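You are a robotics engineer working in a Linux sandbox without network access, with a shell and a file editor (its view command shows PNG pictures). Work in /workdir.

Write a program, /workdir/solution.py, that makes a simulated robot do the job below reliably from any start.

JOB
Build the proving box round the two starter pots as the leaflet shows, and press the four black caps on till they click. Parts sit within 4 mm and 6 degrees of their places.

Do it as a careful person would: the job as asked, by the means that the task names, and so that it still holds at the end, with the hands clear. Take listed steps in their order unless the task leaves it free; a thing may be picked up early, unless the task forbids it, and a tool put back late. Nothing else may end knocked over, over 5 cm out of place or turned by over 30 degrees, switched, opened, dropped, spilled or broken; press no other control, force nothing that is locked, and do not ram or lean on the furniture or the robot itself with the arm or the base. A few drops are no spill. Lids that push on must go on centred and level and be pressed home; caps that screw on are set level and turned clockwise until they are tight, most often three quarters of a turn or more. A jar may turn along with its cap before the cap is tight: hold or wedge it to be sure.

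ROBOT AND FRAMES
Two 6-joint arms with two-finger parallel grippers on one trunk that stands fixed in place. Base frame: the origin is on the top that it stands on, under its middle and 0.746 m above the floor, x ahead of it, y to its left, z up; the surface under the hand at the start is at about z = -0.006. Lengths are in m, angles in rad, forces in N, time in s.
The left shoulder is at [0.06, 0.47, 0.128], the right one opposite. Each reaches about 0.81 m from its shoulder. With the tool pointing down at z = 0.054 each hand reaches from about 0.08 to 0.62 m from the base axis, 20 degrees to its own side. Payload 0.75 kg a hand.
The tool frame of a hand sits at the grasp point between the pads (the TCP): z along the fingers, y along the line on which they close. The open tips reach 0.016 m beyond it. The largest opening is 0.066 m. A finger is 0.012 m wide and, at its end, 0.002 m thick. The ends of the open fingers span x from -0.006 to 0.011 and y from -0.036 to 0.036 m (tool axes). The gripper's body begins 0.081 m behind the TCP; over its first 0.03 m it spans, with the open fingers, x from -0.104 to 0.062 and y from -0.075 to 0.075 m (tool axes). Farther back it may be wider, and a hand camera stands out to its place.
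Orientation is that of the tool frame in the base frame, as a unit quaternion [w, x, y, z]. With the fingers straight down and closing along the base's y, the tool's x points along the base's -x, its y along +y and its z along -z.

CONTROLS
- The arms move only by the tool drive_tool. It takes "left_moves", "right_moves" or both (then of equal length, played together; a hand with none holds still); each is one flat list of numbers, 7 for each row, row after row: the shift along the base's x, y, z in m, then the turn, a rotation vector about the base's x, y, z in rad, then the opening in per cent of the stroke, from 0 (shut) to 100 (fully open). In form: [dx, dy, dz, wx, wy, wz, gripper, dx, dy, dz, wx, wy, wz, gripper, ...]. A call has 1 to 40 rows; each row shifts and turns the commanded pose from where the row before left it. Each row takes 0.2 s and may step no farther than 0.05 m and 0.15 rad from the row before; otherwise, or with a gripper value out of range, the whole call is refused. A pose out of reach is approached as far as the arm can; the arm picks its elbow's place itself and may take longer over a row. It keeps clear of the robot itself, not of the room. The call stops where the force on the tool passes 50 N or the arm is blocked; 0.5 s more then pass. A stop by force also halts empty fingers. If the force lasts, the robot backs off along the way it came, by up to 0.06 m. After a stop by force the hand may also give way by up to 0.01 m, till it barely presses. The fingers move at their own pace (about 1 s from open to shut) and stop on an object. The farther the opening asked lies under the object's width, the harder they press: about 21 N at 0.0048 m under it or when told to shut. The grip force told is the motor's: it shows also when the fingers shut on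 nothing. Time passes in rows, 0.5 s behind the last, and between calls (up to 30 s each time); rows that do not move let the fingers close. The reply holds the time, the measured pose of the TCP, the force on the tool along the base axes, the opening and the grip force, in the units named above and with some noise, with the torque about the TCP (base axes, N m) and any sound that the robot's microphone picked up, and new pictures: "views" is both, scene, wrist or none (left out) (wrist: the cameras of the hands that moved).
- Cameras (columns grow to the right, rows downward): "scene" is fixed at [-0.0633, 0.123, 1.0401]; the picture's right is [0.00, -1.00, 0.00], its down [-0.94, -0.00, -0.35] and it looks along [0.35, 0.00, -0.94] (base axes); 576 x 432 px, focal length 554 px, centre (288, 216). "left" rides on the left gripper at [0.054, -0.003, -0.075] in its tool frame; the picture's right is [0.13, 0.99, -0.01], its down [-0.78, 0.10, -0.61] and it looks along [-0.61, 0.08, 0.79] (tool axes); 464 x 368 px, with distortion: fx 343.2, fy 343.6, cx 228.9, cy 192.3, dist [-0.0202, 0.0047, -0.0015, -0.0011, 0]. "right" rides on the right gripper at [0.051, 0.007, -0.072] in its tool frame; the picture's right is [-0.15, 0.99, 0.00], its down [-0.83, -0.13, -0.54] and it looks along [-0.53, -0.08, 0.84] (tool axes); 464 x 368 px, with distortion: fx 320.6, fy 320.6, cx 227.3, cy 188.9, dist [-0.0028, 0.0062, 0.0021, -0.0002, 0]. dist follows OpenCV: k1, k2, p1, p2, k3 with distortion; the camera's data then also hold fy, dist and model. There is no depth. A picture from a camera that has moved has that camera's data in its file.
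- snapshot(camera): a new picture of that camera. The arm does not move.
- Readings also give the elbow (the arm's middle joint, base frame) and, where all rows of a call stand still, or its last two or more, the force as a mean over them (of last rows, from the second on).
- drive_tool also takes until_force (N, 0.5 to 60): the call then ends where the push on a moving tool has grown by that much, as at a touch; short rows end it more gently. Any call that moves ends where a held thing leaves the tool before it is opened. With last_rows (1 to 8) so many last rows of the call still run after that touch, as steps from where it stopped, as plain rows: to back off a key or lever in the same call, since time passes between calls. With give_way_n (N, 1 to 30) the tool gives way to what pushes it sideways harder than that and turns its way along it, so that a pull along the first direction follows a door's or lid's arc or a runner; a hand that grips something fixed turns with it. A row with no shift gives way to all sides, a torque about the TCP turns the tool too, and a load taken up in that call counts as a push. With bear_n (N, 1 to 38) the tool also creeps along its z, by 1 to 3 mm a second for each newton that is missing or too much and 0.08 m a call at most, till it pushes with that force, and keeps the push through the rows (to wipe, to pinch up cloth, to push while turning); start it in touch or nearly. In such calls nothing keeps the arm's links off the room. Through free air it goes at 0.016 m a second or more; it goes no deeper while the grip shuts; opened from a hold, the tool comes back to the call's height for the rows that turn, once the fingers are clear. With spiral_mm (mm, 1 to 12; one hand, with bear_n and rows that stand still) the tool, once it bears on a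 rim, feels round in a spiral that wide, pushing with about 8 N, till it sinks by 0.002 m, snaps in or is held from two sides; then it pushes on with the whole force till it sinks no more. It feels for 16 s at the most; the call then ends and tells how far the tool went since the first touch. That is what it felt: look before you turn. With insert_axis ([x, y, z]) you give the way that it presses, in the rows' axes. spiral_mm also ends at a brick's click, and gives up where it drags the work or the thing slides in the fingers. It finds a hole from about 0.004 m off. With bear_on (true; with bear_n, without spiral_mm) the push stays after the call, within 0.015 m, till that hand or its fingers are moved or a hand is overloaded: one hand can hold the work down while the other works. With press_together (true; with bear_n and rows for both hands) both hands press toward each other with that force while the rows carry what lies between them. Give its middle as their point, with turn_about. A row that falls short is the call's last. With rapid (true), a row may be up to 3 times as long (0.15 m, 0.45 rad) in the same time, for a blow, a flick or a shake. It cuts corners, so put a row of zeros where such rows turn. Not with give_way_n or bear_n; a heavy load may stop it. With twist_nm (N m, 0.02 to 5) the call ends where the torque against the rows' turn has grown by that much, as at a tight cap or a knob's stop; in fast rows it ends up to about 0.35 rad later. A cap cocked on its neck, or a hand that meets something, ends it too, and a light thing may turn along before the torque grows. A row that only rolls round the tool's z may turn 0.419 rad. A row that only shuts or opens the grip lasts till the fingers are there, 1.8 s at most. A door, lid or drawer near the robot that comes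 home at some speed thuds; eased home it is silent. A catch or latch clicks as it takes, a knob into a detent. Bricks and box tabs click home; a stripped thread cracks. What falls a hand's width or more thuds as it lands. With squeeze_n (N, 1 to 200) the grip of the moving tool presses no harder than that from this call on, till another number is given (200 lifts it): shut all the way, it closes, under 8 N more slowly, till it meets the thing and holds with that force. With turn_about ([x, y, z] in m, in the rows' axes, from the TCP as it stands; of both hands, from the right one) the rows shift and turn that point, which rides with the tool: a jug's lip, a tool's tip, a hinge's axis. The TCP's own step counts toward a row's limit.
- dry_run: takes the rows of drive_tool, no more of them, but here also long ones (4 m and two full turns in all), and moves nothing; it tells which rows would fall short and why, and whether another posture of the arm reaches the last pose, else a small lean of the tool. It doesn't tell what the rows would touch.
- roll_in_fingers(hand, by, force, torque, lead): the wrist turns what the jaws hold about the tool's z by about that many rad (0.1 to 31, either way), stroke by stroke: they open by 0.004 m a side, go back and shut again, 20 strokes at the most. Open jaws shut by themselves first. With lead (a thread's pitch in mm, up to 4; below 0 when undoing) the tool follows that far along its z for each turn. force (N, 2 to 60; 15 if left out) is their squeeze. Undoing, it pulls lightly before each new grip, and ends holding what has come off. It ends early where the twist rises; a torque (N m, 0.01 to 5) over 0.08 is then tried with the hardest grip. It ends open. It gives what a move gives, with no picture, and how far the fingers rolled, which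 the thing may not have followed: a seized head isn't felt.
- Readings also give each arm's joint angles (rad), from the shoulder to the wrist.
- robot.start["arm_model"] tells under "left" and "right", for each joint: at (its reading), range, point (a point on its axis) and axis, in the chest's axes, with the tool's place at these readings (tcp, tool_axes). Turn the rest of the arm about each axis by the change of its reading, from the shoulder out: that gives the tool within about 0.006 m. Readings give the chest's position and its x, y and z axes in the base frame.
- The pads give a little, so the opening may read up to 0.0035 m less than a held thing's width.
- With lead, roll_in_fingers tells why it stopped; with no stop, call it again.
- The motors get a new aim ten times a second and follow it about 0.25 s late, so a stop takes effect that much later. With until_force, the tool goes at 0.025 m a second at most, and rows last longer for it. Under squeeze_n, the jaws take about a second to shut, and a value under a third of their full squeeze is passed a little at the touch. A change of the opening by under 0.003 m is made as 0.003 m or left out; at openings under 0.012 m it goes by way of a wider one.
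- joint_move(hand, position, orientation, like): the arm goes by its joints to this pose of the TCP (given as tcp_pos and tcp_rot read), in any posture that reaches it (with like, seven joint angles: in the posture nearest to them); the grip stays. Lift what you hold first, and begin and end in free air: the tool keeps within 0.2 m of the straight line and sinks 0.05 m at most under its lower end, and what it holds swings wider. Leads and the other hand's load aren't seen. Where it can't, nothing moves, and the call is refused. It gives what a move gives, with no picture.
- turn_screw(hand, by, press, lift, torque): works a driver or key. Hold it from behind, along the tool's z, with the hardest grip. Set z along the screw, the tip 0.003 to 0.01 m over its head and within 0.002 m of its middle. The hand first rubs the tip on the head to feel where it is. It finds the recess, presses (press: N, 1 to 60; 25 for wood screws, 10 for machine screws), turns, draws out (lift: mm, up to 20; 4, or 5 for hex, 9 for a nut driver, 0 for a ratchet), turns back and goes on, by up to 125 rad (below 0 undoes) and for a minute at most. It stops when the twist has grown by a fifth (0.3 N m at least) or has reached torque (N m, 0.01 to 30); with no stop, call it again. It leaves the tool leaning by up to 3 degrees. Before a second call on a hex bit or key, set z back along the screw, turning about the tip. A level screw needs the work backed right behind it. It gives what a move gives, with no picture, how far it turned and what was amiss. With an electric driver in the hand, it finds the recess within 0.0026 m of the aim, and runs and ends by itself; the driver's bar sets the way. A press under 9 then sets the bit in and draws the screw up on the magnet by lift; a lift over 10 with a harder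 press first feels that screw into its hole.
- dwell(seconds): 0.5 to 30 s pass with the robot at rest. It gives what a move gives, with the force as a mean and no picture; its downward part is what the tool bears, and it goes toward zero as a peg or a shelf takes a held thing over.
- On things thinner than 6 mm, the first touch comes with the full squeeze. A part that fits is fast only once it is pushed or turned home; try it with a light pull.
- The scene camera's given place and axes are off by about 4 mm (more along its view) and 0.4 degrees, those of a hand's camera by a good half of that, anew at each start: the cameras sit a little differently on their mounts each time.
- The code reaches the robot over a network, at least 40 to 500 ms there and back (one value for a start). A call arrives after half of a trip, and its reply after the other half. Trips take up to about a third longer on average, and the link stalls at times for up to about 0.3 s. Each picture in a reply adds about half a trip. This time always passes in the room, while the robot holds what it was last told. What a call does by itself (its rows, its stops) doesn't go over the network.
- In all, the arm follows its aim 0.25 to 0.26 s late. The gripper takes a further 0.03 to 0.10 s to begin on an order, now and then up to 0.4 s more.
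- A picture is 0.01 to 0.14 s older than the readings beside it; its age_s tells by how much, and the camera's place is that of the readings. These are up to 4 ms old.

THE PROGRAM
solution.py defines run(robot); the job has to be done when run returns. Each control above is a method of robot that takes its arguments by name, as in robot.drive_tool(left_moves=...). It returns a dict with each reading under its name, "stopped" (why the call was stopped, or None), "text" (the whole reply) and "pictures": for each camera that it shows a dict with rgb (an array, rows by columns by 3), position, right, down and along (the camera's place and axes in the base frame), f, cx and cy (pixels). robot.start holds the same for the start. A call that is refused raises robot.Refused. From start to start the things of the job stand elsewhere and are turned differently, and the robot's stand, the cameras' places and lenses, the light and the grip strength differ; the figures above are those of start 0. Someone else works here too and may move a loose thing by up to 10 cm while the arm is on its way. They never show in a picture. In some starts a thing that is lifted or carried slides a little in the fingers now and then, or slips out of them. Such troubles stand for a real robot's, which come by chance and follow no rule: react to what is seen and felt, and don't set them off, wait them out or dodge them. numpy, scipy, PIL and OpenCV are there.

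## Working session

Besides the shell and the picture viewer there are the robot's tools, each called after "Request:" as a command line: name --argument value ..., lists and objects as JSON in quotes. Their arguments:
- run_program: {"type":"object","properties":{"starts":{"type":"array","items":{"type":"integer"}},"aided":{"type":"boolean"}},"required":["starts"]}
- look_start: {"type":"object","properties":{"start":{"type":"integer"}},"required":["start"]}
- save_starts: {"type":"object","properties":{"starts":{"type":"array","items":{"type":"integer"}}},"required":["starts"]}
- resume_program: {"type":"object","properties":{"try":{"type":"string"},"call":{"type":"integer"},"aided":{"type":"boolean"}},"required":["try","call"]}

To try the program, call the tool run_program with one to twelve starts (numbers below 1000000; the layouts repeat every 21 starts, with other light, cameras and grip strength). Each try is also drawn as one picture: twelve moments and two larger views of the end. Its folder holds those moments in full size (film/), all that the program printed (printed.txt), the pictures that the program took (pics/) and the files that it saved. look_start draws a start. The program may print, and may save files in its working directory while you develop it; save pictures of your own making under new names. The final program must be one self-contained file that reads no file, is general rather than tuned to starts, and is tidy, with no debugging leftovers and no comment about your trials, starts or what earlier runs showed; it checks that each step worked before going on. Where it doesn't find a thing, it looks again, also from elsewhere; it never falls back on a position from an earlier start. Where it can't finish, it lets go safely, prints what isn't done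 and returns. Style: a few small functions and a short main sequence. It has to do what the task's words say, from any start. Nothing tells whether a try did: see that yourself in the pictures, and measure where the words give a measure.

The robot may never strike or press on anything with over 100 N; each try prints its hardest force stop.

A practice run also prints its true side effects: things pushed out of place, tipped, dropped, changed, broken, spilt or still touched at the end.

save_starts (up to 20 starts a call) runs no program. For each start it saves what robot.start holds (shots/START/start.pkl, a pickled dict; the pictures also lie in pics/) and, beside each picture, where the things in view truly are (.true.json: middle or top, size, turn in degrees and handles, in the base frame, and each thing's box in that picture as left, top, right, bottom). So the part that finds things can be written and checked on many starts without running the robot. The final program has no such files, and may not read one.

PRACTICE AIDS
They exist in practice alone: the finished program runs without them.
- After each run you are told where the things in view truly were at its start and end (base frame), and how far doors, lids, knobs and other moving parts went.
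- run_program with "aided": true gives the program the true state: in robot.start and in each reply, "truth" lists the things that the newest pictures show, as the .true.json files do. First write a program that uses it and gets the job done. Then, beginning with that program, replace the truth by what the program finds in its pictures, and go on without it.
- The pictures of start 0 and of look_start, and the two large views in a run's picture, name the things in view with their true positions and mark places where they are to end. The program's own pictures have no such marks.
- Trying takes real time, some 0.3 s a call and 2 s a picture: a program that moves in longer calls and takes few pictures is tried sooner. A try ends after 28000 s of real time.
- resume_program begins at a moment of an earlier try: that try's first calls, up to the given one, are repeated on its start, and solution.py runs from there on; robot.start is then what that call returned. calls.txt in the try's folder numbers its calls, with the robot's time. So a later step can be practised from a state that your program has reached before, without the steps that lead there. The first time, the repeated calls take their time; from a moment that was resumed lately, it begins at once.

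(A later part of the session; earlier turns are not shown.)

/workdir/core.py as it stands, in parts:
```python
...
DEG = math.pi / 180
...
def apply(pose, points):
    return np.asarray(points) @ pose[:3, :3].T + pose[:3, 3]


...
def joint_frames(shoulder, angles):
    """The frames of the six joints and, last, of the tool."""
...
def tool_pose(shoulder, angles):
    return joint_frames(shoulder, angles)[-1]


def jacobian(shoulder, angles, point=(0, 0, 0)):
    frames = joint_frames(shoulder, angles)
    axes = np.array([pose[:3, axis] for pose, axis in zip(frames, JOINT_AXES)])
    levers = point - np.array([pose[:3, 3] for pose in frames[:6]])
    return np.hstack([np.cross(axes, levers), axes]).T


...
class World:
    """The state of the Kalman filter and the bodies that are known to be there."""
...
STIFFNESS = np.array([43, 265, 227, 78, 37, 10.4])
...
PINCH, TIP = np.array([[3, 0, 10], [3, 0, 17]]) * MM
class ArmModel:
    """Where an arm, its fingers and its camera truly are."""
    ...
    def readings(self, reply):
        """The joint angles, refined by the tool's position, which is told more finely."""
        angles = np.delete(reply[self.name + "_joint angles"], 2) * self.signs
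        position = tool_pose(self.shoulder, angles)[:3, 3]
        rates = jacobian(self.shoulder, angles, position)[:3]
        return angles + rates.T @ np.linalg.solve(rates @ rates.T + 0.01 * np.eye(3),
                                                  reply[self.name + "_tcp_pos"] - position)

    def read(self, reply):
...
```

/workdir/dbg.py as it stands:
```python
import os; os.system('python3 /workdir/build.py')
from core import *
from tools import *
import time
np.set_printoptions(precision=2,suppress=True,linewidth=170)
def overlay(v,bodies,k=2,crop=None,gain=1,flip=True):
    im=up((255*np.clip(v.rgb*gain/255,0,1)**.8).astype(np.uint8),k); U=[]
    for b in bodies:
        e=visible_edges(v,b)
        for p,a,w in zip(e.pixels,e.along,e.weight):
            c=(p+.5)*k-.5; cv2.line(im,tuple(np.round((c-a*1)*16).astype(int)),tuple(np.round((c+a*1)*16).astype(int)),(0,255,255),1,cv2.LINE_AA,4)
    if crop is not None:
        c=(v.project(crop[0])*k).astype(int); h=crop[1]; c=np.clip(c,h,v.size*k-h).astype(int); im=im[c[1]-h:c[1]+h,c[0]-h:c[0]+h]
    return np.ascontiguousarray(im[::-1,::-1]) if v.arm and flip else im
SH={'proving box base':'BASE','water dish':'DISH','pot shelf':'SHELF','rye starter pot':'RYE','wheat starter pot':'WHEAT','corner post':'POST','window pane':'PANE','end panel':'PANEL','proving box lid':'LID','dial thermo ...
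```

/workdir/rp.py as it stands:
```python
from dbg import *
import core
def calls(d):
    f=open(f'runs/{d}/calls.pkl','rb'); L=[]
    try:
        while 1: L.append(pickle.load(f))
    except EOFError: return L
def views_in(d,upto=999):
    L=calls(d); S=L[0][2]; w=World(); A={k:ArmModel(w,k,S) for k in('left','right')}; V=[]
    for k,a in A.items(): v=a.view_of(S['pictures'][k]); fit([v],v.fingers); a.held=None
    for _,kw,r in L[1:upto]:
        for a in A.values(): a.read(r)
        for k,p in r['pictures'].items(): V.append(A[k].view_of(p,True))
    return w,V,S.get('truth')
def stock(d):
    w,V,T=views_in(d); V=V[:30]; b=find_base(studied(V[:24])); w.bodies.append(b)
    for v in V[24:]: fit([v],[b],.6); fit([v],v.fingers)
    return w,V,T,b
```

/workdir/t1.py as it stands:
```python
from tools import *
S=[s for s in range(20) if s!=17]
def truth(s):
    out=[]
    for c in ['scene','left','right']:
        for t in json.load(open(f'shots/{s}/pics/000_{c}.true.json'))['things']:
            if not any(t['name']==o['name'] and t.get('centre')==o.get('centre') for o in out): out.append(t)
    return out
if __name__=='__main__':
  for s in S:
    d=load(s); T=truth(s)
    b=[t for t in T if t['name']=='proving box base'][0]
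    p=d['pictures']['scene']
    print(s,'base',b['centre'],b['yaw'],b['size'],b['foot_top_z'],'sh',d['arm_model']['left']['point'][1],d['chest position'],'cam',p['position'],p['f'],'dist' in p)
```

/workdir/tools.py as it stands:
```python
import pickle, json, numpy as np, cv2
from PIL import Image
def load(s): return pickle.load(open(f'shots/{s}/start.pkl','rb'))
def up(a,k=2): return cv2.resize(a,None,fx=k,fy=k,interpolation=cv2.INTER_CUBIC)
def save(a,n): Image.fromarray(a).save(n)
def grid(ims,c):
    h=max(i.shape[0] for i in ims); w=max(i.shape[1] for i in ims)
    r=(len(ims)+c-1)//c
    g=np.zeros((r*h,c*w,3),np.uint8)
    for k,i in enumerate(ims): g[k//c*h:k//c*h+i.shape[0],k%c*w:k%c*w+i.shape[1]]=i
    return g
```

Request:
run_program --starts '[0,1,2,3,7,13]'

```text
start 0: the program ran to its end; ended at 2088 s after 749 calls; force stops 0; side effects: none; picture: runs/014_start0/film.png
truly, at the start (base frame, m): proving box base middle [0.35, 0.163, 0.012], turned -100.0 degrees; water dish middle [0.289, 0.513, 0.013], turned -146.0 degrees; pot shelf middle [0.397, 0.497, 0.03], turned -100.0 degrees; rye starter pot middle [0.279, 0.368, 0.036], turned -100.0 degrees; wheat starter pot middle [0.371, 0.351, 0.036], turned -100.0 degrees; corner post middle [0.273, -0.006, 0.073], turned -100.0 degrees; corner post middle [0.261, -0.075, 0.073], turned -10.0 degrees; corner post middle [0.249, -0.144, 0.073], turned -100.0 degrees; corner post middle [0.243, -0.188, 0.073], turned 171.0 degrees; window pane middle [0.394, -0.083, 0.054], turned -100.0 degrees; end panel middle [0.334, -0.036, 0.054], turned -100.0 degrees; window pane middle [0.455, -0.094, 0.054], turned -100.0 degrees; end panel middle [0.312, -0.163, 0.054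], turned -100.0 degrees; proving box lid middle [0.498, 0.416, 0.022], turned 80.0 degrees; dial thermometer middle [0.367, -0.253, 0.021], turned -144.0 degrees; post cap middle [0.205, 0.006, 0.013], turned -100.0 degrees
truly, at the end (base frame, m): proving box base middle [0.35, 0.163, 0.012], turned -100.0 degrees; corner post middle [0.314, 0.259, 0.077], turned -100.0 degrees; corner post middle [0.285, 0.086, 0.077], turned -10.0 degrees; window pane middle [0.299, 0.173, 0.075], turned -100.0 degrees; proving box lid middle [0.35, 0.164, 0.144], turned -100.0 degrees; dial thermometer middle [0.367, -0.253, 0.021], turned -144.0 degrees; post cap middle [0.314, 0.259, 0.144], turned 143.0 degrees; post cap middle [0.416, 0.241, 0.145], turned -32.0 degrees; post cap middle [0.284, 0.086, 0.144], turned -137.0 degrees; post cap middle [0.386, 0.068, 0.145], turned -161.0 degrees; washing-up liquid middle [0.482, -0.443, 0.107], turned -96.0 degrees; lid board middle [0.411, 0.432, -0.001], turned -100.0 degrees; kitchen roll middle [0.327, 0.726, 0.109], turned 94.0 degrees
Not done: cap 3, cap 4, thermometer. The first of these failed because it does not sit as it should.

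start 1: the program ran to its end; ended at 3233 s after 1141 calls; force stops 0; side effects: warmer cap1 was dropped, not set down; picture: runs/014_start1/film.png
truly, at the start (base frame, m): proving box base middle [0.341, 0.166, 0.012], turned -92.0 degrees; water dish middle [0.248, 0.526, 0.012], turned -70.0 degrees; pot shelf middle [0.341, 0.509, 0.029], turned -92.0 degrees; rye starter pot middle [0.244, 0.373, 0.035], turned -92.0 degrees; wheat starter pot middle [0.337, 0.37, 0.035], turned -92.0 degrees; corner post middle [0.29, -0.013, 0.072], turned -92.0 degrees; corner post middle [0.288, -0.083, 0.072], turned -2.0 degrees; corner post middle [0.286, -0.152, 0.072], turned -92.0 degrees; corner post middle [0.289, -0.2, 0.072], turned -178.0 degrees; window pane middle [0.42, -0.072, 0.054], turned -92.0 degrees; end panel middle [0.354, -0.034, 0.054], turned -92.0 degrees; window pane middle [0.481, -0.074, 0.054], turned -92.0 degrees; end panel middle [0.351, -0.162, 0.054], turned -92.0 degrees; proving box lid middle [0.452, 0.448, 0.021], turned 88.0 degrees; dial thermometer middle [0.356, -0.252, 0.021], turned 97.0 degrees; post cap middle [0.222, -0.011, 0.013], turned -92.0 degrees
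truly, at the end (base frame, m): 
Not done: cap 1, cap 2, cap 3, cap 4, thermometer. The first of these failed because the base is not to be seen.

start 2: the program ran to its end; ended at 1883 s after 723 calls; force stops 0; side effects: none; picture: runs/014_start2/film.png
truly, at the start (base frame, m): proving box base middle [0.335, -0.087, 0.015], turned -84.0 degrees; water dish middle [0.137, 0.239, 0.013], turned 88.0 degrees; pot shelf middle [0.287, 0.26, 0.034], turned -84.0 degrees; rye starter pot middle [0.209, 0.094, 0.04], turned -84.0 degrees; wheat starter pot middle [0.304, 0.104, 0.04], turned -84.0 degrees; corner post middle [0.304, -0.266, 0.078], turned -84.0 degrees; corner post middle [0.312, -0.339, 0.078], turned 6.0 degrees; corner post middle [0.32, -0.412, 0.078], turned -84.0 degrees; corner post middle [0.328, -0.484, 0.078], turned -174.0 degrees; window pane middle [0.448, -0.309, 0.059], turned -84.0 degrees; end panel middle [0.374, -0.279, 0.059], turned -84.0 degrees; window pane middle [0.512, -0.302, 0.059], turned -84.0 degrees; end panel middle [0.388, -0.413, 0.059], turned -84.0 degrees; proving box lid middle [0.409, 0.208, 0.025], turned -85.0 degrees; dial thermometer middle [0.559, -0.458, 0.025], turned -143.0 degrees; post cap middle [0.233, -0.274, 0.016], turned -84.0 degrees
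truly, at the end (base frame, m): proving box base middle [0.335, -0.087, 0.015], turned -84.0 degrees; water dish middle [0.335, -0.087, 0.038], turned -84.0 degrees; pot shelf middle [0.335, -0.087, 0.055], turned 96.0 degrees; rye starter pot middle [0.332, -0.047, 0.088], turned -83.0 degrees; wheat starter pot middle [0.339, -0.127, 0.088], turned -82.0 degrees; corner post middle [0.259, -0.005, 0.1], turned -96.0 degrees; corner post middle [0.379, 0.01, 0.083], turned -174.0 degrees; corner post middle [0.398, -0.171, 0.083], turned 97.0 degrees; corner post middle [0.278, -0.186, 0.1], turned 29.0 degrees; window pane middle [0.388, -0.081, 0.081], turned -84.0 degrees; end panel middle [0.345, -0.177, 0.081], turned -174.0 degrees; window pane middle [0.295, -0.088, 0.079], turned -84.0 degrees; end panel middle [0.326, 0.004, 0.081], turned 7.0 degrees; proving box lid middle [0.409, 0.208, 0.025], turned -85.0 degrees; dial thermometer middle [0.559, -0.458, 0.025], turned -143.0 degrees; post cap middle [0.233, -0.274, 0.016], turned -84.0 degrees
Not done: front pane, lid, cap 1, cap 2, cap 3, cap 4, thermometer. The first of these failed because it is not to be seen.

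start 3: the program ran to its end; ended at 2127 s after 824 calls; force stops 0; side effects: none; picture: runs/014_start3/film.png
truly, at the start (base frame, m): proving box base middle [0.333, 0.169, 0.016], turned -98.0 degrees; water dish middle [0.287, 0.535, 0.017], turned -76.0 degrees; pot shelf middle [0.373, 0.508, 0.032], turned -98.0 degrees; rye starter pot middle [0.266, 0.385, 0.038], turned -98.0 degrees; wheat starter pot middle [0.354, 0.372, 0.038], turned -98.0 degrees; corner post middle [0.266, -0.018, 0.071], turned -96.0 degrees; corner post middle [0.259, -0.081, 0.071], turned -6.0 degrees; corner post middle [0.253, -0.144, 0.071], turned -96.0 degrees; corner post middle [0.246, -0.207, 0.071], turned 174.0 degrees; window pane middle [0.383, -0.081, 0.054], turned -96.0 degrees; end panel middle [0.326, -0.042, 0.054], turned -96.0 degrees; window pane middle [0.439, -0.087, 0.054], turned -96.0 degrees; end panel middle [0.314, -0.158, 0.054], turned -96.0 degrees; proving box lid middle [0.479, 0.417, 0.025], turned 83.0 degrees; dial thermometer middle [0.399, -0.315, 0.026], turned -67.0 degrees; post cap middle [0.204, -0.011, 0.017], turned -96.0 degrees
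truly, at the end (base frame, m): proving box base middle [0.333, 0.169, 0.016], turned -98.0 degrees; pot shelf middle [0.334, 0.168, 0.051], turned -98.0 degrees; wheat starter pot middle [0.329, 0.133, 0.079], turned -98.0 degrees; corner post middle [0.391, 0.241, 0.075], turned 172.0 degrees; corner post middle [0.298, 0.254, 0.075], turned -98.0 degrees; corner post middle [0.276, 0.097, 0.075], turned -8.0 degrees; end panel middle [0.344, 0.248, 0.073], turned 172.0 degrees; window pane middle [0.287, 0.176, 0.073], turned -98.0 degrees; end panel middle [0.322, 0.09, 0.073], turned -8.0 degrees; proving box lid middle [0.333, 0.169, 0.135], turned -98.0 degrees; dial thermometer middle [0.361, 0.165, 0.113], turned -84.0 degrees; post cap middle [0.298, 0.254, 0.135], turned -71.0 degrees; post cap middle [0.368, 0.084, 0.135], turned -32.0 degrees; post cap middle [0.391, 0.241, 0.135], turned -70.0 degrees; post cap middle [0.276, 0.097, 0.135], turned 132.0 degrees; washing-up liquid middle [0.53, -0.406, 0.112], turned 94.0 degrees
The box is built and its four caps are pressed on.

start 7: the program ran to its end; ended at 292 s after 78 calls; force stops 0; side effects: none; picture: runs/014_start7/film.png
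truly, at the start (base frame, m): proving box base middle [0.338, -0.129, 0.013], turned -79.0 degrees; water dish middle [0.105, 0.209, 0.012], turned -123.0 degrees; pot shelf middle [0.263, 0.203, 0.03], turned -79.0 degrees; rye starter pot middle [0.193, 0.053, 0.036], turned -79.0 degrees; wheat starter pot middle [0.288, 0.071, 0.036], turned -79.0 degrees; corner post middle [0.329, -0.319, 0.071], turned -79.0 degrees; corner post middle [0.342, -0.385, 0.071], turned 11.0 degrees; corner post middle [0.354, -0.45, 0.071], turned -79.0 degrees; corner post middle [0.367, -0.516, 0.071], turned -86.0 degrees; window pane middle [0.463, -0.347, 0.053], turned -79.0 degrees; end panel middle [0.394, -0.325, 0.053], turned -79.0 degrees; window pane middle [0.521, -0.336, 0.053], turned -79.0 degrees; end panel middle [0.417, -0.446, 0.053], turned -79.0 degrees; proving box lid middle [0.388, 0.171, 0.022], turned 101.0 degrees; dial thermometer middle [0.422, -0.537, 0.022], turned -134.0 degrees; post cap middle [0.264, -0.331, 0.014], turned -79.0 degrees
truly, at the end (base frame, m): proving box base middle [0.338, -0.129, 0.013], turned -79.0 degrees; water dish middle [0.105, 0.209, 0.012], turned -123.0 degrees; pot shelf middle [0.263, 0.203, 0.03], turned -79.0 degrees; rye starter pot middle [0.193, 0.053, 0.036], turned -79.0 degrees; wheat starter pot middle [0.288, 0.071, 0.036], turned -79.0 degrees; corner post middle [0.329, -0.319, 0.071], turned -79.0 degrees; corner post middle [0.342, -0.385, 0.071], turned 11.0 degrees; corner post middle [0.354, -0.45, 0.071], turned -79.0 degrees; corner post middle [0.367, -0.516, 0.071], turned -86.0 degrees; window pane middle [0.463, -0.347, 0.053], turned -79.0 degrees; end panel middle [0.394, -0.325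, 0.053], turned -79.0 degrees; window pane middle [0.521, -0.336, 0.053], turned -79.0 degrees; end panel middle [0.417, -0.446, 0.053], turned -79.0 degrees; proving box lid middle [0.388, 0.171, 0.022], turned 101.0 degrees; dial thermometer middle [0.422, -0.537, 0.022], turned -134.0 degrees; post cap middle [0.264, -0.331, 0.014], turned -79.0 degrees
Not done: water dish, pot shelf, rye pot, wheat pot, post 1, post 2, post 3, post 4, left end panel, right end panel, back pane, front pane, lid, cap 1, cap 2, cap 3, cap 4, thermometer. The first of these failed because the right arm was stopped: out of reach.

start 13: the program ran to its end; ended at 2107 s after 855 calls; force stops 0; side effects: none; picture: runs/014_start13/film.png
truly, at the start (base frame, m): proving box base middle [0.348, -0.126, 0.011], turned -78.0 degrees; water dish middle [0.132, 0.179, 0.013], turned -43.0 degrees; pot shelf middle [0.265, 0.214, 0.03], turned -78.0 degrees; rye starter pot middle [0.205, 0.042, 0.035], turned -78.0 degrees; wheat starter pot middle [0.297, 0.061, 0.035], turned -78.0 degrees; corner post middle [0.342, -0.315, 0.07], turned -78.0 degrees; corner post middle [0.356, -0.381, 0.07], turned 12.0 degrees; corner post middle [0.37, -0.447, 0.07], turned -78.0 degrees; corner post middle [0.384, -0.513, 0.07], turned -168.0 degrees; window pane middle [0.478, -0.341, 0.052], turned -78.0 degrees; end panel middle [0.408, -0.32, 0.052], turned -78.0 degrees; window pane middle [0.537, -0.328, 0.052], turned -78.0 degrees; end panel middle [0.433, -0.442, 0.052], turned -78.0 degrees; proving box lid middle [0.401, 0.168, 0.022], turned 102.0 degrees; dial thermometer middle [0.573, -0.505, 0.01], turned 25.0 degrees; post cap middle [0.305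, -0.461, 0.012], turned -78.0 degrees
truly, at the end (base frame, m): proving box base middle [0.348, -0.126, 0.011], turned -78.0 degrees; pot shelf middle [0.348, -0.125, 0.049], turned 102.0 degrees; corner post middle [0.281, -0.054, 0.074], turned -78.0 degrees; corner post middle [0.379, -0.033, 0.074], turned -168.0 degrees; corner post middle [0.414, -0.198, 0.074], turned 102.0 degrees; corner post middle [0.316, -0.219, 0.074], turned 12.0 degrees; end panel middle [0.33, -0.043, 0.072], turned -168.0 degrees; window pane middle [0.299, -0.137, 0.072], turned 102.0 degrees; end panel middle [0.365, -0.209, 0.072], turned 12.0 degrees; proving box lid middle [0.348, -0.126, 0.138], turned -78.0 degrees; dial thermometer middle [0.573, -0.505, 0.01], turned 25.0 degrees; post cap middle [0.414, -0.198, 0.138], turned 106.0 degrees; post cap middle [0.316, -0.219, 0.138], turned 93.0 degrees; post cap middle [0.281, -0.054, 0.138], turned 130.0 degrees; post cap middle [0.379, -0.033, 0.139], turned 73.0 degrees; washing-up liquid middle [0.157, -0.643, 0.106], turned -155.0 degrees
Not done: cap 4, thermometer. The first of these failed because it does not sit as it should.
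```

```bash
cd /workdir && cat > sl.sh <<'EOF'
#!/bin/bash
# usage: sl.sh run [from-call] [to-call] : compact log
awk -v a=${2:-0} -v b=${3:-99999} '{n=substr($1,2)+0; if(n>=a&&n<=b)print}' runs/$1/dev.txt | sed -E 's/^\[([0-9]+) [0-9]+s cpu[0-9]+\] */\1 /; s/-?0\.0([] ])/0\1/g; s/([[ -])0\./\1./g; s/,//g'
EOF
cat > sm.sh <<'EOF'
#!/bin/bash
# summary of a run: anything unusual
for d in runs/$1_start*; do echo "== $d $(tail -1 $d/dev.txt | cut -c1-100)"; ./sl.sh $(basename $d) | grep -E "TROUBLE|MISSED|OFF|NOTFOUND|Trace|Error|PLAN table|PUSH [^c]" | cut -c1-${3:-130} | head -${2:-12}; done
EOF
chmod +x sm.sh; ./sm.sh 014
```

```text
== runs/014_start0 [749 2088s cpu162] END ['cap 3', 'cap 4', 'thermometer']
418 MISSED [7.4 -.9 95.3][-2.0 -4.1 .3]
747 TROUBLE it does not sit as it should @ persist<build<run<run<<module><_run_code<_run_module_as_main
== runs/014_start1 [1141 3233s cpu258] END ['cap 1', 'cap 2', 'cap 3', 'cap 4', 'thermometer']
321 MISSED [.9 -1.5 96.5][-3.8 .1 .9]
334 MISSED [.3 -.2 96.7][-3.9 1.3 0]
446 FINAL back pane OFF [-.4 1.4 1.8][1.6 1.0 .8] doubt .73
446 PUSH back pane
563 TROUBLE the base is not where it was @ lose<track_seat<observe_anew<line_up<enter
581 MISSED [-1.9 12.1 14.0][.4 .1 .4]
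598 MISSED [-.7 10.1 14.4][1.1 .1 .1]
670 TROUBLE the base is not to be seen @ find_base<survey<look_again<fill<persist<build
745 TROUBLE it sits badly in the fingers @ bring_over<place<move<fill
747 TROUBLE it sits badly in the fingers @ bring_over<place<move<fill
774 FINAL table OFF [1.9 -3.8 .6][-1.3 -.1 0] doubt .96
807 TROUBLE it is not where it was let go @ lose<inspect<move<fill
== runs/014_start13 [855 2107s cpu188] END ['cap 4', 'thermometer']
87 MISSED [-.8 1.2 3.6][.3 .3 .1]
97 MISSED [2.0 1.1 3.9][.4 .2 0]
453 MISSED [-.9 1.0 96.8][-.9 1.0 .3]
539 PLAN table left .17 lean 0 [404.4 165.1 4.8]
594 MISSED [.4 -.8 12.1][-2.1 -4.3 0]
737 MISSED [-.6 -.1 13.4][-.3 -.2 .6]
834 FINAL cap 4 OFF [1.8 -.2 4.1][.2 -1.2 -1.0] doubt .90
852 TROUBLE it does not sit as it should @ persist<build<run<run<<module><_run_code<_run_module_as_main
== runs/014_start2 [723 1883s cpu131] END ['front pane', 'lid', 'cap 1', 'cap 2', 'cap 3', 'cap 4', 'thermometer']
74 TROUBLE it is not where it was @ lose<approach<pick<move<fill
403 MISSED [2.5 1.9 104.6][1.0 -1.2 -.4]
526 FINAL front pane OFF [3.7 -13.0 .2][-7.4 .2 -.5] doubt .75
534 TROUBLE no clear way for the right arm @ travel<bring_over<place<move
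577 FINAL front pane OFF [3.0 -7.7 -4.6][-.7 .2 -5.8] doubt 2.19
592 TROUBLE the fingers missed it @ lose<pick<move<fill
603 TROUBLE no grip brings it to its seat @ lose<next_move<fill<persist<build<run
624 TROUBLE it is not where it was @ lose<approach<pick<move<fill
645 TROUBLE the fingers missed it @ lose<pick<move<fill
656 NOTFOUND PANE  []
656 NOTFOUND PANE {'fallen': True} []
656 TROUBLE it is not to be seen @ fill<persist<build<run<run<<module>
== runs/014_start3 [824 2127s cpu649] END []
317 MISSED [1.0 -8.6 85.9][-7.5 .9 .3]
413 MISSED [.7 .5 86.0][-1.8 -2.3 .1]
478 MISSED [-4.6 -.6 85.2][-1.3 9.0 -.1]
761 PLAN table right .88 lean 142 [392.7 -313.9 57.1]
== runs/014_start7 [78 292s cpu46] END ['water dish', 'pot shelf', 'rye pot', 'wheat pot', 'post 1', 'post 2', 'post 3'
69 TROUBLE the right arm was stopped: out of reach @ heed<send<follow<travel<approach<pick
70 TROUBLE the right arm was stopped: out of reach @ heed<send<follow<travel<approach<pick
71 TROUBLE the right arm was stopped: out of reach @ heed<send<follow<travel<approach<pick
72 TROUBLE the right arm was stopped: out of reach @ heed<send<follow<travel<approach<pick
73 TROUBLE the right arm was stopped: out of reach @ heed<send<follow<travel<approach<pick
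74 TROUBLE the right arm was stopped: out of reach @ heed<send<follow<travel<approach<pick
75 TROUBLE the right arm was stopped: out of reach @ heed<send<follow<travel<approach<pick
76 TROUBLE the right arm was stopped: out of reach @ heed<send<follow<travel<approach<pick
76 TROUBLE the right arm was stopped: out of reach @ persist<build<run<run<<module><_run_code<_run_module_as_main
```

```bash
cd /workdir && for s in 0 13 3; do echo == $s; ./sl.sh 014_start$s | grep -E "PUSH|bear|heard|FINAL cap" | cut -c1-70 | head -42 | tr '\n' ';'; done
```

```text
== 0
563 FINAL cap 1 ok [-.2 -.2 3.2][-.1 .1 .3] doubt .70;599 FINAL cap 4 ok [.4 .5 3.8][.2 -.3 0] doubt .64;635 FINAL cap 3 ok [-.1 -.3 3.8][.3 .1 -.1] doubt .61;667 FINAL cap 2 ok [-.5 0 3.9][.3 -.2 -.1] doubt .51;667 PUSH cap 1;675 bear 10 [318.2 255.2 152.0] F[3.6 -2.4 9.4] g0.0;676 bear 18 [318.1 255.4 151.9] F[1.3 -1.0 15.2] g0.0;677 bear 26 [318.0 255.4 151.8] F[4.4 -2.2 23.1] g0.0;678 TEXT heard: snap;678 bear 34 [317.7 255.9 150.6] F[1.5 -1.2 29.8] g0.0;679 bear 0 [317.2 256.4 150.8] F[3.7 -2.5 .7] g0.0;682 FINAL cap 1 ok [0 -.3 2.3][.1 0 .1] doubt .57;682 PUSH cap 2;690 bear 10 [285.9 84.0 152.2] F[3.0 -4.6 11.0] g0.0;691 bear 18 [285.5 84.5 152.1] F[-1.0 .4 14.2] g0.0;692 bear 26 [285.4 84.3 151.9] F[.1 -.3 21.7] g0.0;693 TEXT heard: snap;693 bear 34 [284.5 84.0 151.1] F[3.7 -6.4 34.0] g0.0;694 bear 0 [284.6 84.8 151.0] F[-1.0 .8 1.2] g0.0;697 FINAL cap 2 ok [-.1 -.2 2.5][-.1 -.3 .1] doubt .57;697 PUSH cap 3;705 bear 10 [387.0 67.2 152.6] F[3.9 -3.9 12.6] g0.0;706 bear 18 [385.3 69.2 152.5] F[2.7 -3.5 17.5] g0.0;707 bear 26 [383.6 71.0 152.7] F[5.1 -4.4 25.2] g0.0;708 bear 34 [381.7 72.0 152.7] F[3.7 -5.6 28.6] g0.0;709 TEXT heard: pop pop;709 bear 42 [380.4 73.5 152.8] F[6.9 -9.0 38.4] g0.0;710 TEXT heard: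 snap snap;710 bear 0 [380.2 73.3 153.4] F[-.5 -.3 -.1] g0.0;713 FINAL cap 3 ok [-.2 -.9 3.7][.2 .1 .1] doubt .66;713 PUSH cap 3;722 bear 10 [387.4 66.9 153.3] F[3.2 -3.6 12.9] g0.0;723 bear 18 [385.1 69.6 152.9] F[5.5 -6.1 19.3] g0.0;724 bear 26 [383.1 71.5 152.8] F[3.6 -4.3 24.4] g0.0;725 bear 34 [381.7 72.9 153.2] F[3.7 -5.5 29.4] g0.0;726 bear 42 [379.9 74.6 152.9] F[6.9 -8.3 35.0] g0.0;727 bear 0 [380.9 74.3 153.1] F[2.3 -2.8 1.5] g0.0;730 FINAL cap 3 ok [.6 -.2 3.5][.3 0 0] doubt .65;730 PUSH cap 3;739 bear 10 [386.9 68.2 152.8] F[3.2 -1.1 8.7] g0.0;740 bear 18 [384.8 71.0 152.7] F[4.1 -5.2 17.0] g0.0;741 bear 26 [382.6 72.9 152.9] F[4.5 -5.3 23.7] g0.0;== 13
649 FINAL cap 1 ok [-.4 .3 3.7][-1.0 -.4 .1] doubt .64;680 FINAL cap 3 ok [.2 -.1 2.9][-.5 0 0] doubt .59;711 FINAL cap 4 ok [-.3 .1 3.2][.3 -.1 0] doubt .70;754 FINAL cap 2 ok [-.3 -1.4 3.9][.8 0 0] doubt .63;754 PUSH cap 1;763 bear 10 [283.1 -56.0 146.7] F[-.3 -.8 8.9] g0.0;764 TEXT heard: snap;764 bear 18 [282.4 -56.5 146.0] F[-2.8 -5.3 12.3] g0.0;765 bear 0 [282.1 -57.2 147.4] F[-4.9 -6.9 -3.5] g0.0;768 FINAL cap 1 ok [.4 .1 2.4][.4 .4 -.1] doubt .54;768 PUSH cap 2;776 TEXT heard: snap;776 bear 10 [317.4 -223.1 146.3] F[2.5 3.6 8.4] g0.0;777 bear 0 [317.3 -223.2 146.5] F[4.1 4.4 .8] g0.0;780 FINAL cap 2 ok [.1 -.5 2.2][.2 0 0] doubt .58;780 PUSH cap 3;788 bear 10 [412.9 -201.8 145.9] F[-4.7 -4.9 6.3] g0.0;789 bear 18 [412.7 -202.0 145.7] F[-3.4 -1.9 13.7] g0.0;790 bear 26 [412.7 -202.0 145.6] F[.7 -.6 21.5] g0.0;791 bear 34 [412.5 -202.1 145.5] F[6.3 5.1 30.8] g0.0;792 TEXT heard: snap;792 bear 42 [412.5 -202.2 145.1] F[7.4 6.7 37.3] g0.0;793 bear 0 [412.3 -202.5 146.3] F[2.8 3.6 1.0] g0.0;798 FINAL cap 3 ok [.2 .6 1.9][-.1 0 0] doubt .69;798 PUSH cap 4;806 bear 10 [379.7 -38.6 148.0] F[.6 .2 8.3] g0.0;807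 bear 18 [377.7 -40.7 147.6] F[1.5 2.0 16.6] g0.0;808 bear 26 [376.3 -42.1 147.9] F[5.3 5.6 24.9] g0.0;809 TEXT heard: pop;809 bear 34 [374.5 -43.2 148.0] F[2.3 3.7 31.6] g0.0;810 bear 42 [373.7 -43.9 148.0] F[6.7 8.9 38.6] g0.0;811 bear 0 [374.5 -42.9 149.0] F[5.9 8.1 3.7] g0.0;812 TEXT heard: snap;814 FINAL cap 4 ok [-.4 .2 3.9][0 -.3 0] doubt .66;814 PUSH cap 4;822 bear 10 [378.3 -32.9 147.8] F[2.4 3.4 10.3] g0.0;823 bear 18 [376.2 -35.1 147.8] F[-.8 0 13.9] g0.0;824 bear 26 [375.4 -36.2 148.0] F[6.7 9.8 21.9] g0.0;825 TEXT heard: pop;825 bear 34 [373.3 -37.5 148.0] F[7.5 11.3 31.2] g0.0;826 bear 42 [372.0 -38.8 148.1] F[5.1 7.0 33.7] g0.0;827 bear 0 [372.9 -37.5 149.4] F[4.6 4.3 1.5] g0.0;== 3
570 FINAL cap 1 ok [.3 .3 3.2][.1 0 -.1] doubt .53;599 FINAL cap 3 ok [.2 -.2 3.9][.4 0 0] doubt .62;631 FINAL cap 2 ok [.4 -.5 3.3][.4 -.2 0] doubt .49;663 FINAL cap 4 ok [-.7 -.3 3.8][.3 -.4 .1] doubt .69;663 PUSH cap 1;671 bear 10 [294.5 252.9 145.0] F[3.8 -3.0 9.2] g0.0;672 bear 18 [294.4 253.1 144.8] F[3.5 -2.5 16.5] g0.0;673 bear 26 [294.1 253.2 144.8] F[.6 .1 20.3] g0.0;674 TEXT heard: snap;674 bear 34 [294.0 253.2 143.5] F[2.0 -1.3 29.4] g0.0;675 bear 0 [293.9 253.2 143.9] F[.5 -1.0 1.8] g0.0;678 FINAL cap 1 ok [.2 0 2.2][.2 .2 -.2] doubt .56;678 PUSH cap 2;686 bear 10 [271.4 95.6 145.3] F[4.9 -6.0 11.8] g0.0;687 bear 18 [271.3 96.0 145.2] F[1.5 -2.5 15.5] g0.0;688 bear 26 [271.1 96.1 145.1] F[.3 -1.9 21.7] g0.0;689 TEXT heard: snap;689 bear 34 [271.6 96.2 143.9] F[.7 -1.0 29.0] g0.0;690 bear 0 [271.9 95.7 144.3] F[4.0 -6.4 5.9] g0.0;693 FINAL cap 2 ok [-.1 .1 1.6][.1 .1 .1] doubt .58;693 PUSH cap 3;701 bear 10 [361.2 84.0 146.0] F[2.3 -2.9 8.1] g0.0;702 bear 18 [360.1 85.3 145.2] F[2.2 -1.9 16.3] g0.0;703 bear 26 [359.5 85.4 144.8] F[5.6 -7.8 23.1] g0.0;704 TEXT heard: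 snap;704 bear 34 [359.0 85.8 144.5] F[5.0 -5.2 27.2] g0.0;705 bear 0 [359.6 85.4 145.0] F[2.0 -1.9 1.6] g0.0;708 FINAL cap 3 ok [-.4 .1 2.5][-.2 0 .2] doubt .65;708 PUSH cap 4;716 bear 10 [382.1 240.5 145.7] F[.4 .7 4.6] g0.0;717 bear 18 [381.4 240.4 144.5] F[4.0 -3.3 16.1] g0.0;718 bear 26 [381.0 240.2 144.3] F[.6 -.8 20.7] g0.0;719 bear 34 [381.3 239.8 143.9] F[1.5 .1 27.7] g0.0;720 bear 42 [381.5 239.7 143.8] F[4.5 -3.9 38.4] g0.0;721 bear 0 [380.3 240.7 145.9] F[-4.1 1.6 -.6] g0.0;728 FINAL cap 4 ok [-.8 -.5 4.1][-.2 -.8 .1] doubt .71;728 PUSH cap 4;736 bear 10 [386.0 240.7 145.9] F[2.0 -.6 8.4] g0.0;737 bear 18 [385.8 241.9 145.0] F[3.2 -2.1 14.1] g0.0;738 bear 26 [385.3 242.5 144.8] F[4.4 -1.5 22.9] g0.0;739 bear 34 [384.6 242.7 144.6] F[4.1 -2.4 28.9] g0.0;740 bear 42 [384.3 242.9 144.4] F[5.4 -1.9 34.6] g0.0;
```

```bash
cd /workdir
./sl.sh 014_start3 740 762 | grep -v "fit#" | cut -c1-100; ./sl.sh 014_start7 60 78 | grep -v "fit#" | cut -c1-250 | head -22; python3 -c "
import t1
T=t1.truth(0); s=T[0]['size'][0]/.22
for t in T: print(t['name'],[round(1000*x/s,1) for x in t['size']],end='; ')"
```

```text
740 bear 42 [384.3 242.9 144.4] F[5.4 -1.9 34.6] g0.0
741 bear 0 [384.1 243.0 146.1] F[.1 .9 2.0] g0.0
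745 watch True [288 -12 302] doubt .70
746 FINAL cap 4 ok [-.8 -.3 3.9][.1 -.1 -.2] doubt .67
746 PUSH cap 4
749 watch True [221 -96 278] doubt .67
752 settle [-.4 .2 6.1] -> [-.4 .2 6.1] 0
754 bear 10 [384.5 241.1 145.3] F[.2 -.9 7.6] g0.0
755 bear 18 [384.3 241.3 145.1] F[.8 -.4 13.5] g0.0
756 bear 26 [384.1 241.4 144.9] F[.9 -.3 20.9] g0.0
757 TEXT heard: snap
757 bear 34 [383.8 241.5 143.9] F[5.1 -4.6 31.7] g0.0
758 bear 0 [383.5 241.5 144.3] F[2.1 -1.2 3.1] g0.0
761 FINAL cap 4 ok [-.4 -.2 2.1][.1 -.1 0] doubt .67
761 PLAN table right .88 lean 142 [392.7 -313.9 57.1]
66 FOUND LEAFLET  [64 41 22 17] [594.2 -83.2 127.9]t2
66 FOUND LID  [66 25 23 20] [389.5 167.8 10.3]t1
66 FOUND SHELF  [74 15 13 12] [263.2 201.7 26.7]t0
66 FOUND RYE  [60 19 11 4] [193.6 51.0 60]t1
66 FOUND WHEAT  [56 14 12 12] [288.3 68.6 60.4]t1
66 FOUND DISH  [61 34 26 25] [106.8 207.3 9.0]t12
66 FOUND PANEL  [55 50 26 26 24] [394.3 -327.9 52.1]t3 [417.7 -449.2 51.7]t3
66 FOUND POST  [56 53 47 46 26 19 8] [341.3 -387.4 69.0]t0 [366.4 -519.2 68.2]t0 [328.7 -321.5 69.2]t0 [353.9 -453.6 68.5]t0
66 FOUND PANE  [49 43 32 25 11] [521.2 -338.8 51.3]t2 [463.4 -350.1 50.8]t4
66 FOUND CAP  [67 65 64 64 29 26 24] [247.4 -504.6 3.6]t2 [263.6 -333.8 14.1]t1 [284.1 -508.5 14.1]t1 [276.4 -399.8 14.2]t1
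66 FOUND THERMOMETER  [59 27 14] [407.0 -526.2 19.7]t92
66 FOUND TUBE  [47] [518.9 -482.5 21.2]t1
66 BASE [337.6 -131.9 -4.4] -79.27 .985
66 PLAN water dish right 1.76 lean 38 [108.5 207.1 1.7]
69 TROUBLE the right arm was stopped: out of reach @ heed<send<follow<travel<approach<pick
69 PLAN water dish right 1.76 lean 38 [108.5 207.1 1.7]
70 TROUBLE the right arm was stopped: out of reach @ heed<send<follow<travel<approach<pick
70 PLAN water dish right 1.76 lean 38 [108.5 207.1 1.7]
71 TEXT the right forearm leant on something up to 9 N
71 TROUBLE the right arm was stopped: out of reach @ heed<send<follow<travel<approach<pick
71 PLAN water dish right 1.76 lean 38 [108.5 207.1 1.7]
72 TEXT the right forearm leant on something up to 7 N
proving box base [220.0, 150.2, 34.9]; water dish [99.8, 52.3, 17.4]; pot shelf [135.7, 69.8, 50.4]; rye starter pot [53.3, 53.3, 62.0]; wheat starter pot [53.3, 53.3, 62.0]; corner post [20.4, 20.4, 132.8]; corner post [20.4, 20.4, 132.8]; corner post [20.4, 20.4, 132.8]; corner post [20.4, 20.4, 132.8]; window pane [158.0, 3.9, 96.9]; end panel [88.2, 3.9, 96.9]; window pane [158.0, 3.9, 96.9]; end panel [88.2, 3.9, 96.9]; proving box lid [199.6, 129.9, 33.9]; dial thermometer [32.0, 32.0, 56.2]; post cap [20.4, 20.4, 17.4]; 
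```

```bash
cd /workdir && cat > t28.py <<'EOF'
from rp import *
import re
X=[[] for _ in range(6)]
for d in ('014_start0','014_start3','014_start13'):
    L=calls(d); A={k:ArmModel(World(),k,L[0][2]) for k in('left','right')}
    B=[(int(m[1]),int(m[2])) for m in re.finditer(r'\[(\d+) .*\]   bear (\d+)',open(f'runs/{d}/dev.txt').read())]
    seq=[]
    for n,f in B:
        k='left' if 'left_moves' in L[n][1] else 'right'; a=A[k]
        if f==10: q0=a.readings(L[n-1][2]); seq=[]; aim=None
        qp=a.readings(L[n-1][2]); r=L[n][2]; q=a.readings(r); T=tool_pose(a.shoulder,q)
        J=jacobian(a.shoulder,qp,apply(tool_pose(a.shoulder,qp),TIP))[2]; aim=qp-f*J/STIFFNESS
        F=np.r_[r.get(k+'_mean force',r[k+'_ft_force']),r[k+'_torque']]
        tau=-jacobian(a.shoulder,q,T[:3,3]).T@F; seq.append((aim-q,tau))
        if f==0 and len(seq)>3:
            e,t=np.array(seq).transpose(1,0,2); e0=e-e.mean(0); t0=t-t.mean(0); K=(t0*e0).sum(0)/(e0*e0).sum(0)
            print(d,n,k,'lean%.0f'%(math.acos(-T[2,2])/DEG),K[1:5].round(0),'tau0',(t.mean(0)-K*e.mean(0))[[1,2,4]],'tmax',t[-2][[1,2,4]])
print([k for k in r if 'force' in k])
EOF
python3 t28.py
```

```text
014_start0 679 left lean2 [234. 232. -15. -12.] tau0 [-0.06  0.79  0.73] tmax [10.1  10.28  1.15]
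014_start0 694 left lean2 [225. 233. 104. 195.] tau0 [0.6  0.3  1.06] tmax [14.18 11.03  1.03]
014_start0 710 left lean18 [230. 223.  36.  75.] tau0 [0.33 0.84 0.46] tmax [19.03 17.02  5.41]
014_start0 727 left lean19 [206. 180.  50.  65.] tau0 [0.92 2.67 0.75] tmax [16.74 14.75  4.65]
014_start0 744 left lean17 [215. 242.  78.  85.] tau0 [-0.07 -0.65  0.2 ] tmax [16.29 14.63  4.67]
014_start3 675 left lean2 [219. 202. -38. 104.] tau0 [0.11 1.19 0.36] tmax [ 9.6  10.01  1.  ]
014_start3 690 left lean2 [ 179.  135.   49. -151.] tau0 [1.79 3.03 1.36] tmax [12.43  9.06  0.51]
014_start3 705 left lean7 [211. 197.  72.  95.] tau0 [0.15 1.27 0.42] tmax [13.03  9.9   1.61]
014_start3 721 left lean6 [252. 256.  74. 111.] tau0 [-1.22 -1.3   0.65] tmax [15.15 12.69  0.86]
014_start3 741 left lean8 [212. 203.  47.  89.] tau0 [0.15 0.75 0.24] tmax [13.36 11.64  1.44]
014_start3 758 left lean2 [213. 211.  84. 201.] tau0 [0.24 0.39 0.32] tmax [11.7  10.39  1.2 ]
014_start13 793 right lean4 [229. 240. 122. 104.] tau0 [-0.22 -1.23  0.01] tmax [15.95 13.34  1.91]
014_start13 811 right lean23 [222. 202.  28.  52.] tau0 [0.92 1.93 0.9 ] tmax [19.87 17.16  5.58]
014_start13 827 right lean22 [213. 209.  61.  61.] tau0 [0.34 1.02 0.72] tmax [18.   14.78  4.56]
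014_start13 849 right lean23 [216. 201.  36.  69.] tau0 [ 0.41  1.38 -0.12] tmax [16.64 12.89  3.62]
['left_ft_force', 'left_grasp_force', 'right_ft_force', 'right_grasp_force']
```

```bash
cd /workdir && cat > t29.py <<'EOF'
from rp import *
from lf import *
L=calls('014_start7'); a=ArmModel(World(),'right',L[0][2])
for n in range(68,77):
    r=L[n][2]; q=a.readings(r); F=joint_frames(a.shoulder,q); e,w=F[2][:3,3],F[4][:3,3]
    print(n,q,'elbow',e,'wrist',w.round(3),'tcp',F[6][:3,3],[l[:170] for l in r['text'].split('\n') if 'reach' in l or 'lean' in l][:1] if n<72 else '')
EOF
python3 t29.py; ls runs/014_start7/film
```

```text
68 [ 0.09 -0.34  1.57  0.05  1.91  0.1 ] elbow [ 0.02 -0.47  0.43] wrist [ 0.3  -0.45  0.53] tcp [ 0.3  -0.44  0.33] []
69 [ 1.65  0.81  0.99 -0.69  0.97  1.01] elbow [ 0.04 -0.21  0.29] wrist [0.02 0.08 0.22] tcp [0.12 0.17 0.07] ["right hand out of reach, approached as far as the arm can: row 32 (row 32: the arm would meet the robot's body; short by 0.016 m and 0.017 rad)"]
70 [ 1.7   0.78  0.71 -0.59  1.2   0.79] elbow [ 0.03 -0.22  0.3 ] wrist [-0.01  0.08  0.33] tcp [0.08 0.18 0.18] ["right hand out of reach, approached as far as the arm can: row 9 (row 9: the arm would meet the robot's body; short by 0.023 m and 0.0 rad)"]
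71 [ 1.7   0.65  0.99 -0.65  1.09  0.89] elbow [ 0.03 -0.24  0.33] wrist [-0.01  0.05  0.31] tcp [0.09 0.15 0.17] ["right hand out of reach, approached as far as the arm can: row 16 (row 16: the arm would meet the robot's body; short by 0.013 m and 0.0 rad)"]
72 [ 1.69  0.7   0.92 -0.68  1.1   0.9 ] elbow [ 0.03 -0.23  0.32] wrist [-0.01  0.06  0.31] tcp [0.09 0.16 0.16] 
73 [ 1.71  0.73  0.76 -0.63  1.21  0.8 ] elbow [ 0.03 -0.23  0.31] wrist [-0.01  0.07  0.34] tcp [0.08 0.16 0.19] 
74 [ 1.7   0.74  0.83 -0.63  1.14  0.85] elbow [ 0.03 -0.23  0.31] wrist [-0.01  0.07  0.31] tcp [0.09 0.17 0.16] 
75 [ 1.7   0.65  0.98 -0.65  1.11  0.88] elbow [ 0.03 -0.24  0.33] wrist [-0.01  0.05  0.31] tcp [0.09 0.15 0.17] 
76 [ 1.7   0.72  0.84 -0.63  1.14  0.85] elbow [ 0.03 -0.23  0.31] wrist [-0.01  0.07  0.32] tcp [0.09 0.17 0.17] 
00_0s.png
01_18s.png
02_33s.png
03_49s.png
04_70s.png
05_84s.png
06_110s.png
07_131s.png
08_157s.png
09_198s.png
10_256s.png
11_292s.png
```

View /workdir/runs/014_start7/film.png

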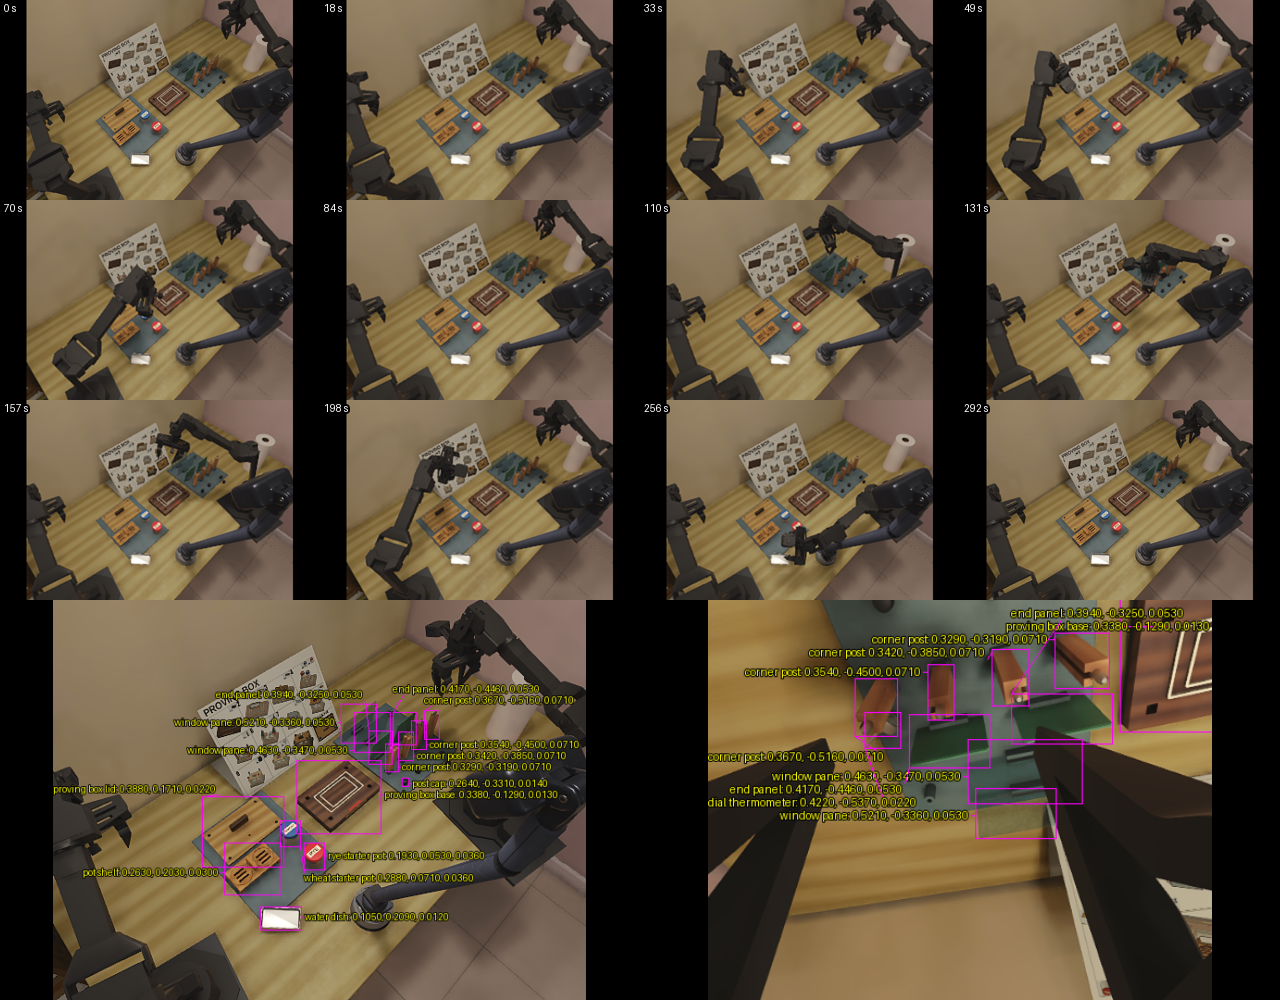

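```bash
cd /workdir && ./sl.sh 014_start2 495 530 | grep -v "POST\* .* ok\|BASE\* .* ok" | cut -c1-130; echo; ./sl.sh 014_start3 298 335 | grep -v "POST\* .* ok\|BASE\* .* ok" | cut -c1-130
```

```text
496 fit#224 PANE rl ok 63/42/1+ 63/43/1 66/45/1 [0 .4 0] [.1 0 .1]
497 watch True [-248 90 221] doubt 1.94
498 fit#228 PANE l ok 67/70/5+ 75/69/2+ 76/69/1 [-.8 -.6 1.6] [1.2 .7 0]
500 watch True [-165 -231 467] doubt .76
501 fit#232 PANE l ok 73/49/1+ 74/49/1 74/49/0 [.2 -.2 .1] [0 -.2 0]
501 lined doubt .52
506 settle [-.5 .7 5.3] -> [.3 0 3.4] 5
506 hover [0 .3 108.1][0 1.1 0]
507 dipped [-1.6 .4 96.8][-.8 .2 0] F[-.2 -.5 1.0] g3.6
509 fit#236 PANE rl ok 74/68/1+ 74/68/1 73/68/1 [.2 -.6 0] [-.3 -.2 0]
509 entered [-.6 .7 96.8][-.7 -.1 -.1]
510 slid [.1 .2 83.1][-.2 0 -.1] F[6.2 9.5 2.3] g3.6
511 slid [-.3 .9 69.4][.1 .3 -.1] F[5.3 8.5 .9] g3.6
512 slid [.4 .4 54.8][0 .2 -.1] F[2.6 2.3 1.5] g3.6
513 slid [-.2 .8 42.7][.2 .5 -.1] F[1.4 -.2 1.7] g3.6
514 slid [-.7 .8 30.6][.2 .3 -.1] F[.7 -.4 1.7] g3.6
515 slid [.3 .1 17.8][.1 .1 0] F[.2 0 2.1] g3.6
516 slid [-.5 -.3 6.1][.1 .3 -.1] F[-.7 .3 2.0] g3.6
517 slid [-.6 1.0 .8][.2 .3 0] F[-.2 2.8 5.1] g3.6
522 fit#240 PANE rl ok 58/52/1+ 68/51/5+ [-12.2 -5.1 .1] [-.4 7.2 -.4]
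523 watch True [-261 -139 317] doubt 1.12
524 fit#244 PANE l ok 54/39/1+ 56/39/0 [-.4 0 0] [-.4 .1 -.2]
525 watch True [-191 -232 395] doubt .90
526 fit#248 PANE l ok 64/44/1+ 65/44/0 [0 0 0] [.3 .1 .1]
526 FINAL front pane OFF [3.7 -13.0 .2][-7.4 .2 -.5] doubt .75
526 PLAN front pane right .02 lean 0 [266.7 -96.1 28.5]
529 fit#249 PANE r ok 44/17/0+ 50/18/1 [-.1 0 .1] [0 -.1 0]
530 settle [.4 -.7 .9] -> [.4 -.7 .9] 0

298 settle [-.5 -1.0 1.3] -> [-.5 -1.0 1.3] 0
299 settle [.1 -.9 1.5] -> [.1 -.9 1.5] 0
300 picked gap 2.6 of 3.7
302 fit#96 PANEL l ok 49/33/0+ 49/33/0 50/40/2 [-.1 .2 -.1] [.2 .1 0]
304 watch True [177 -87 425] doubt 3.15
306 fit#100 PANEL lr ok 72/90/1+ 72/90/1 72/91/1 [.2 0 .2] [-.2 -.8 .1]
306 over left end panel early 0
309 fit#104 PANEL lr ok 69/90/1+ 69/90/1 69/90/0 [0 -.2 -.1] [-.1 .2 0]
310 watch True [153 -89 404] doubt .55
311 fit#108 PANEL r ok 82/59/1+ 83/59/1 83/59/1 [.1 0 0] [-.1 -.1 0]
312 watch True [170 -29 397] doubt .48
313 fit#112 PANEL r ok 83/51/1+ 83/51/1 83/51/1 [0 .1 .2] [0 0 0]
313 lined doubt .47
314 settle [.6 -1.3 5.7] -> [.3 -.3 5.5] 1
314 hover [.4 .5 96.4][.1 .1 .4]
315 dipped [1.1 0 84.6][-2.0 .9 .4] F[-2.4 2.0 5.3] g2.6
317 fit#116 PANEL lr ok 66/80/8+ 70/81/3 69/80/1 [-8.4 1.3 1.4] [.8 5.5 0]
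317 MISSED [1.0 -8.6 85.9][-7.5 .9 .3]
320 fit#120 PANEL lr ok 70/86/3+ 75/86/2 75/86/1 [-1.8 .5 .1] [.3 1.6 0]
321 watch True [201 -162 264] doubt .51
322 fit#124 PANEL r ok 83/77/1+ 84/77/1 84/77/1 [-.2 .1 -.1] [.1 .2 -.1]
323 watch True [107 -48 428] doubt .47
324 fit#128 PANEL r ok 81/41/1+ 81/41/1 81/41/0 [.1 .1 0] [.1 0 0]
324 lined doubt .46
325 settle [-1.6 .1 3.8] -> [0 .2 4.3] 1
325 hover [0 .2 95.3][-.1 -.4 0]
326 dipped [-.2 -.5 80.7][-2.1 .6 0] F[-4.5 2.8 -.6] g2.6
328 fit#132 PANEL lr ok 67/70/1+ 69/70/1 68/70/1 [.4 0 .1] [0 -.1 0]
328 entered [-.1 -.3 80.9][-2.0 .6 -.2]
329 slid [-.1 -.5 67.2][-.2 .2 -.1] F[8.3 -6.9 1.9] g2.6
330 slid [.4 .2 55.2][0 .1 0] F[1.3 -.9 3.5] g2.6
331 slid [-.2 .6 43.8][.1 0 .2] F[.2 -1.4 2.8] g2.6
332 slid [.1 .4 30.9][.1 0 .1] F[-.5 .3 2.7] g2.6
333 slid [0 .6 19.0][.3 -.1 .3] F[1.2 -1.4 2.3] g2.6
334 slid [.3 .3 7.1][.2 -.1 .2] F[1.1 -.9 2.7] g2.6
335 slid [.2 .2 0][.2 -.2 -.1] F[.9 -1.3 2.6] g2.6
```

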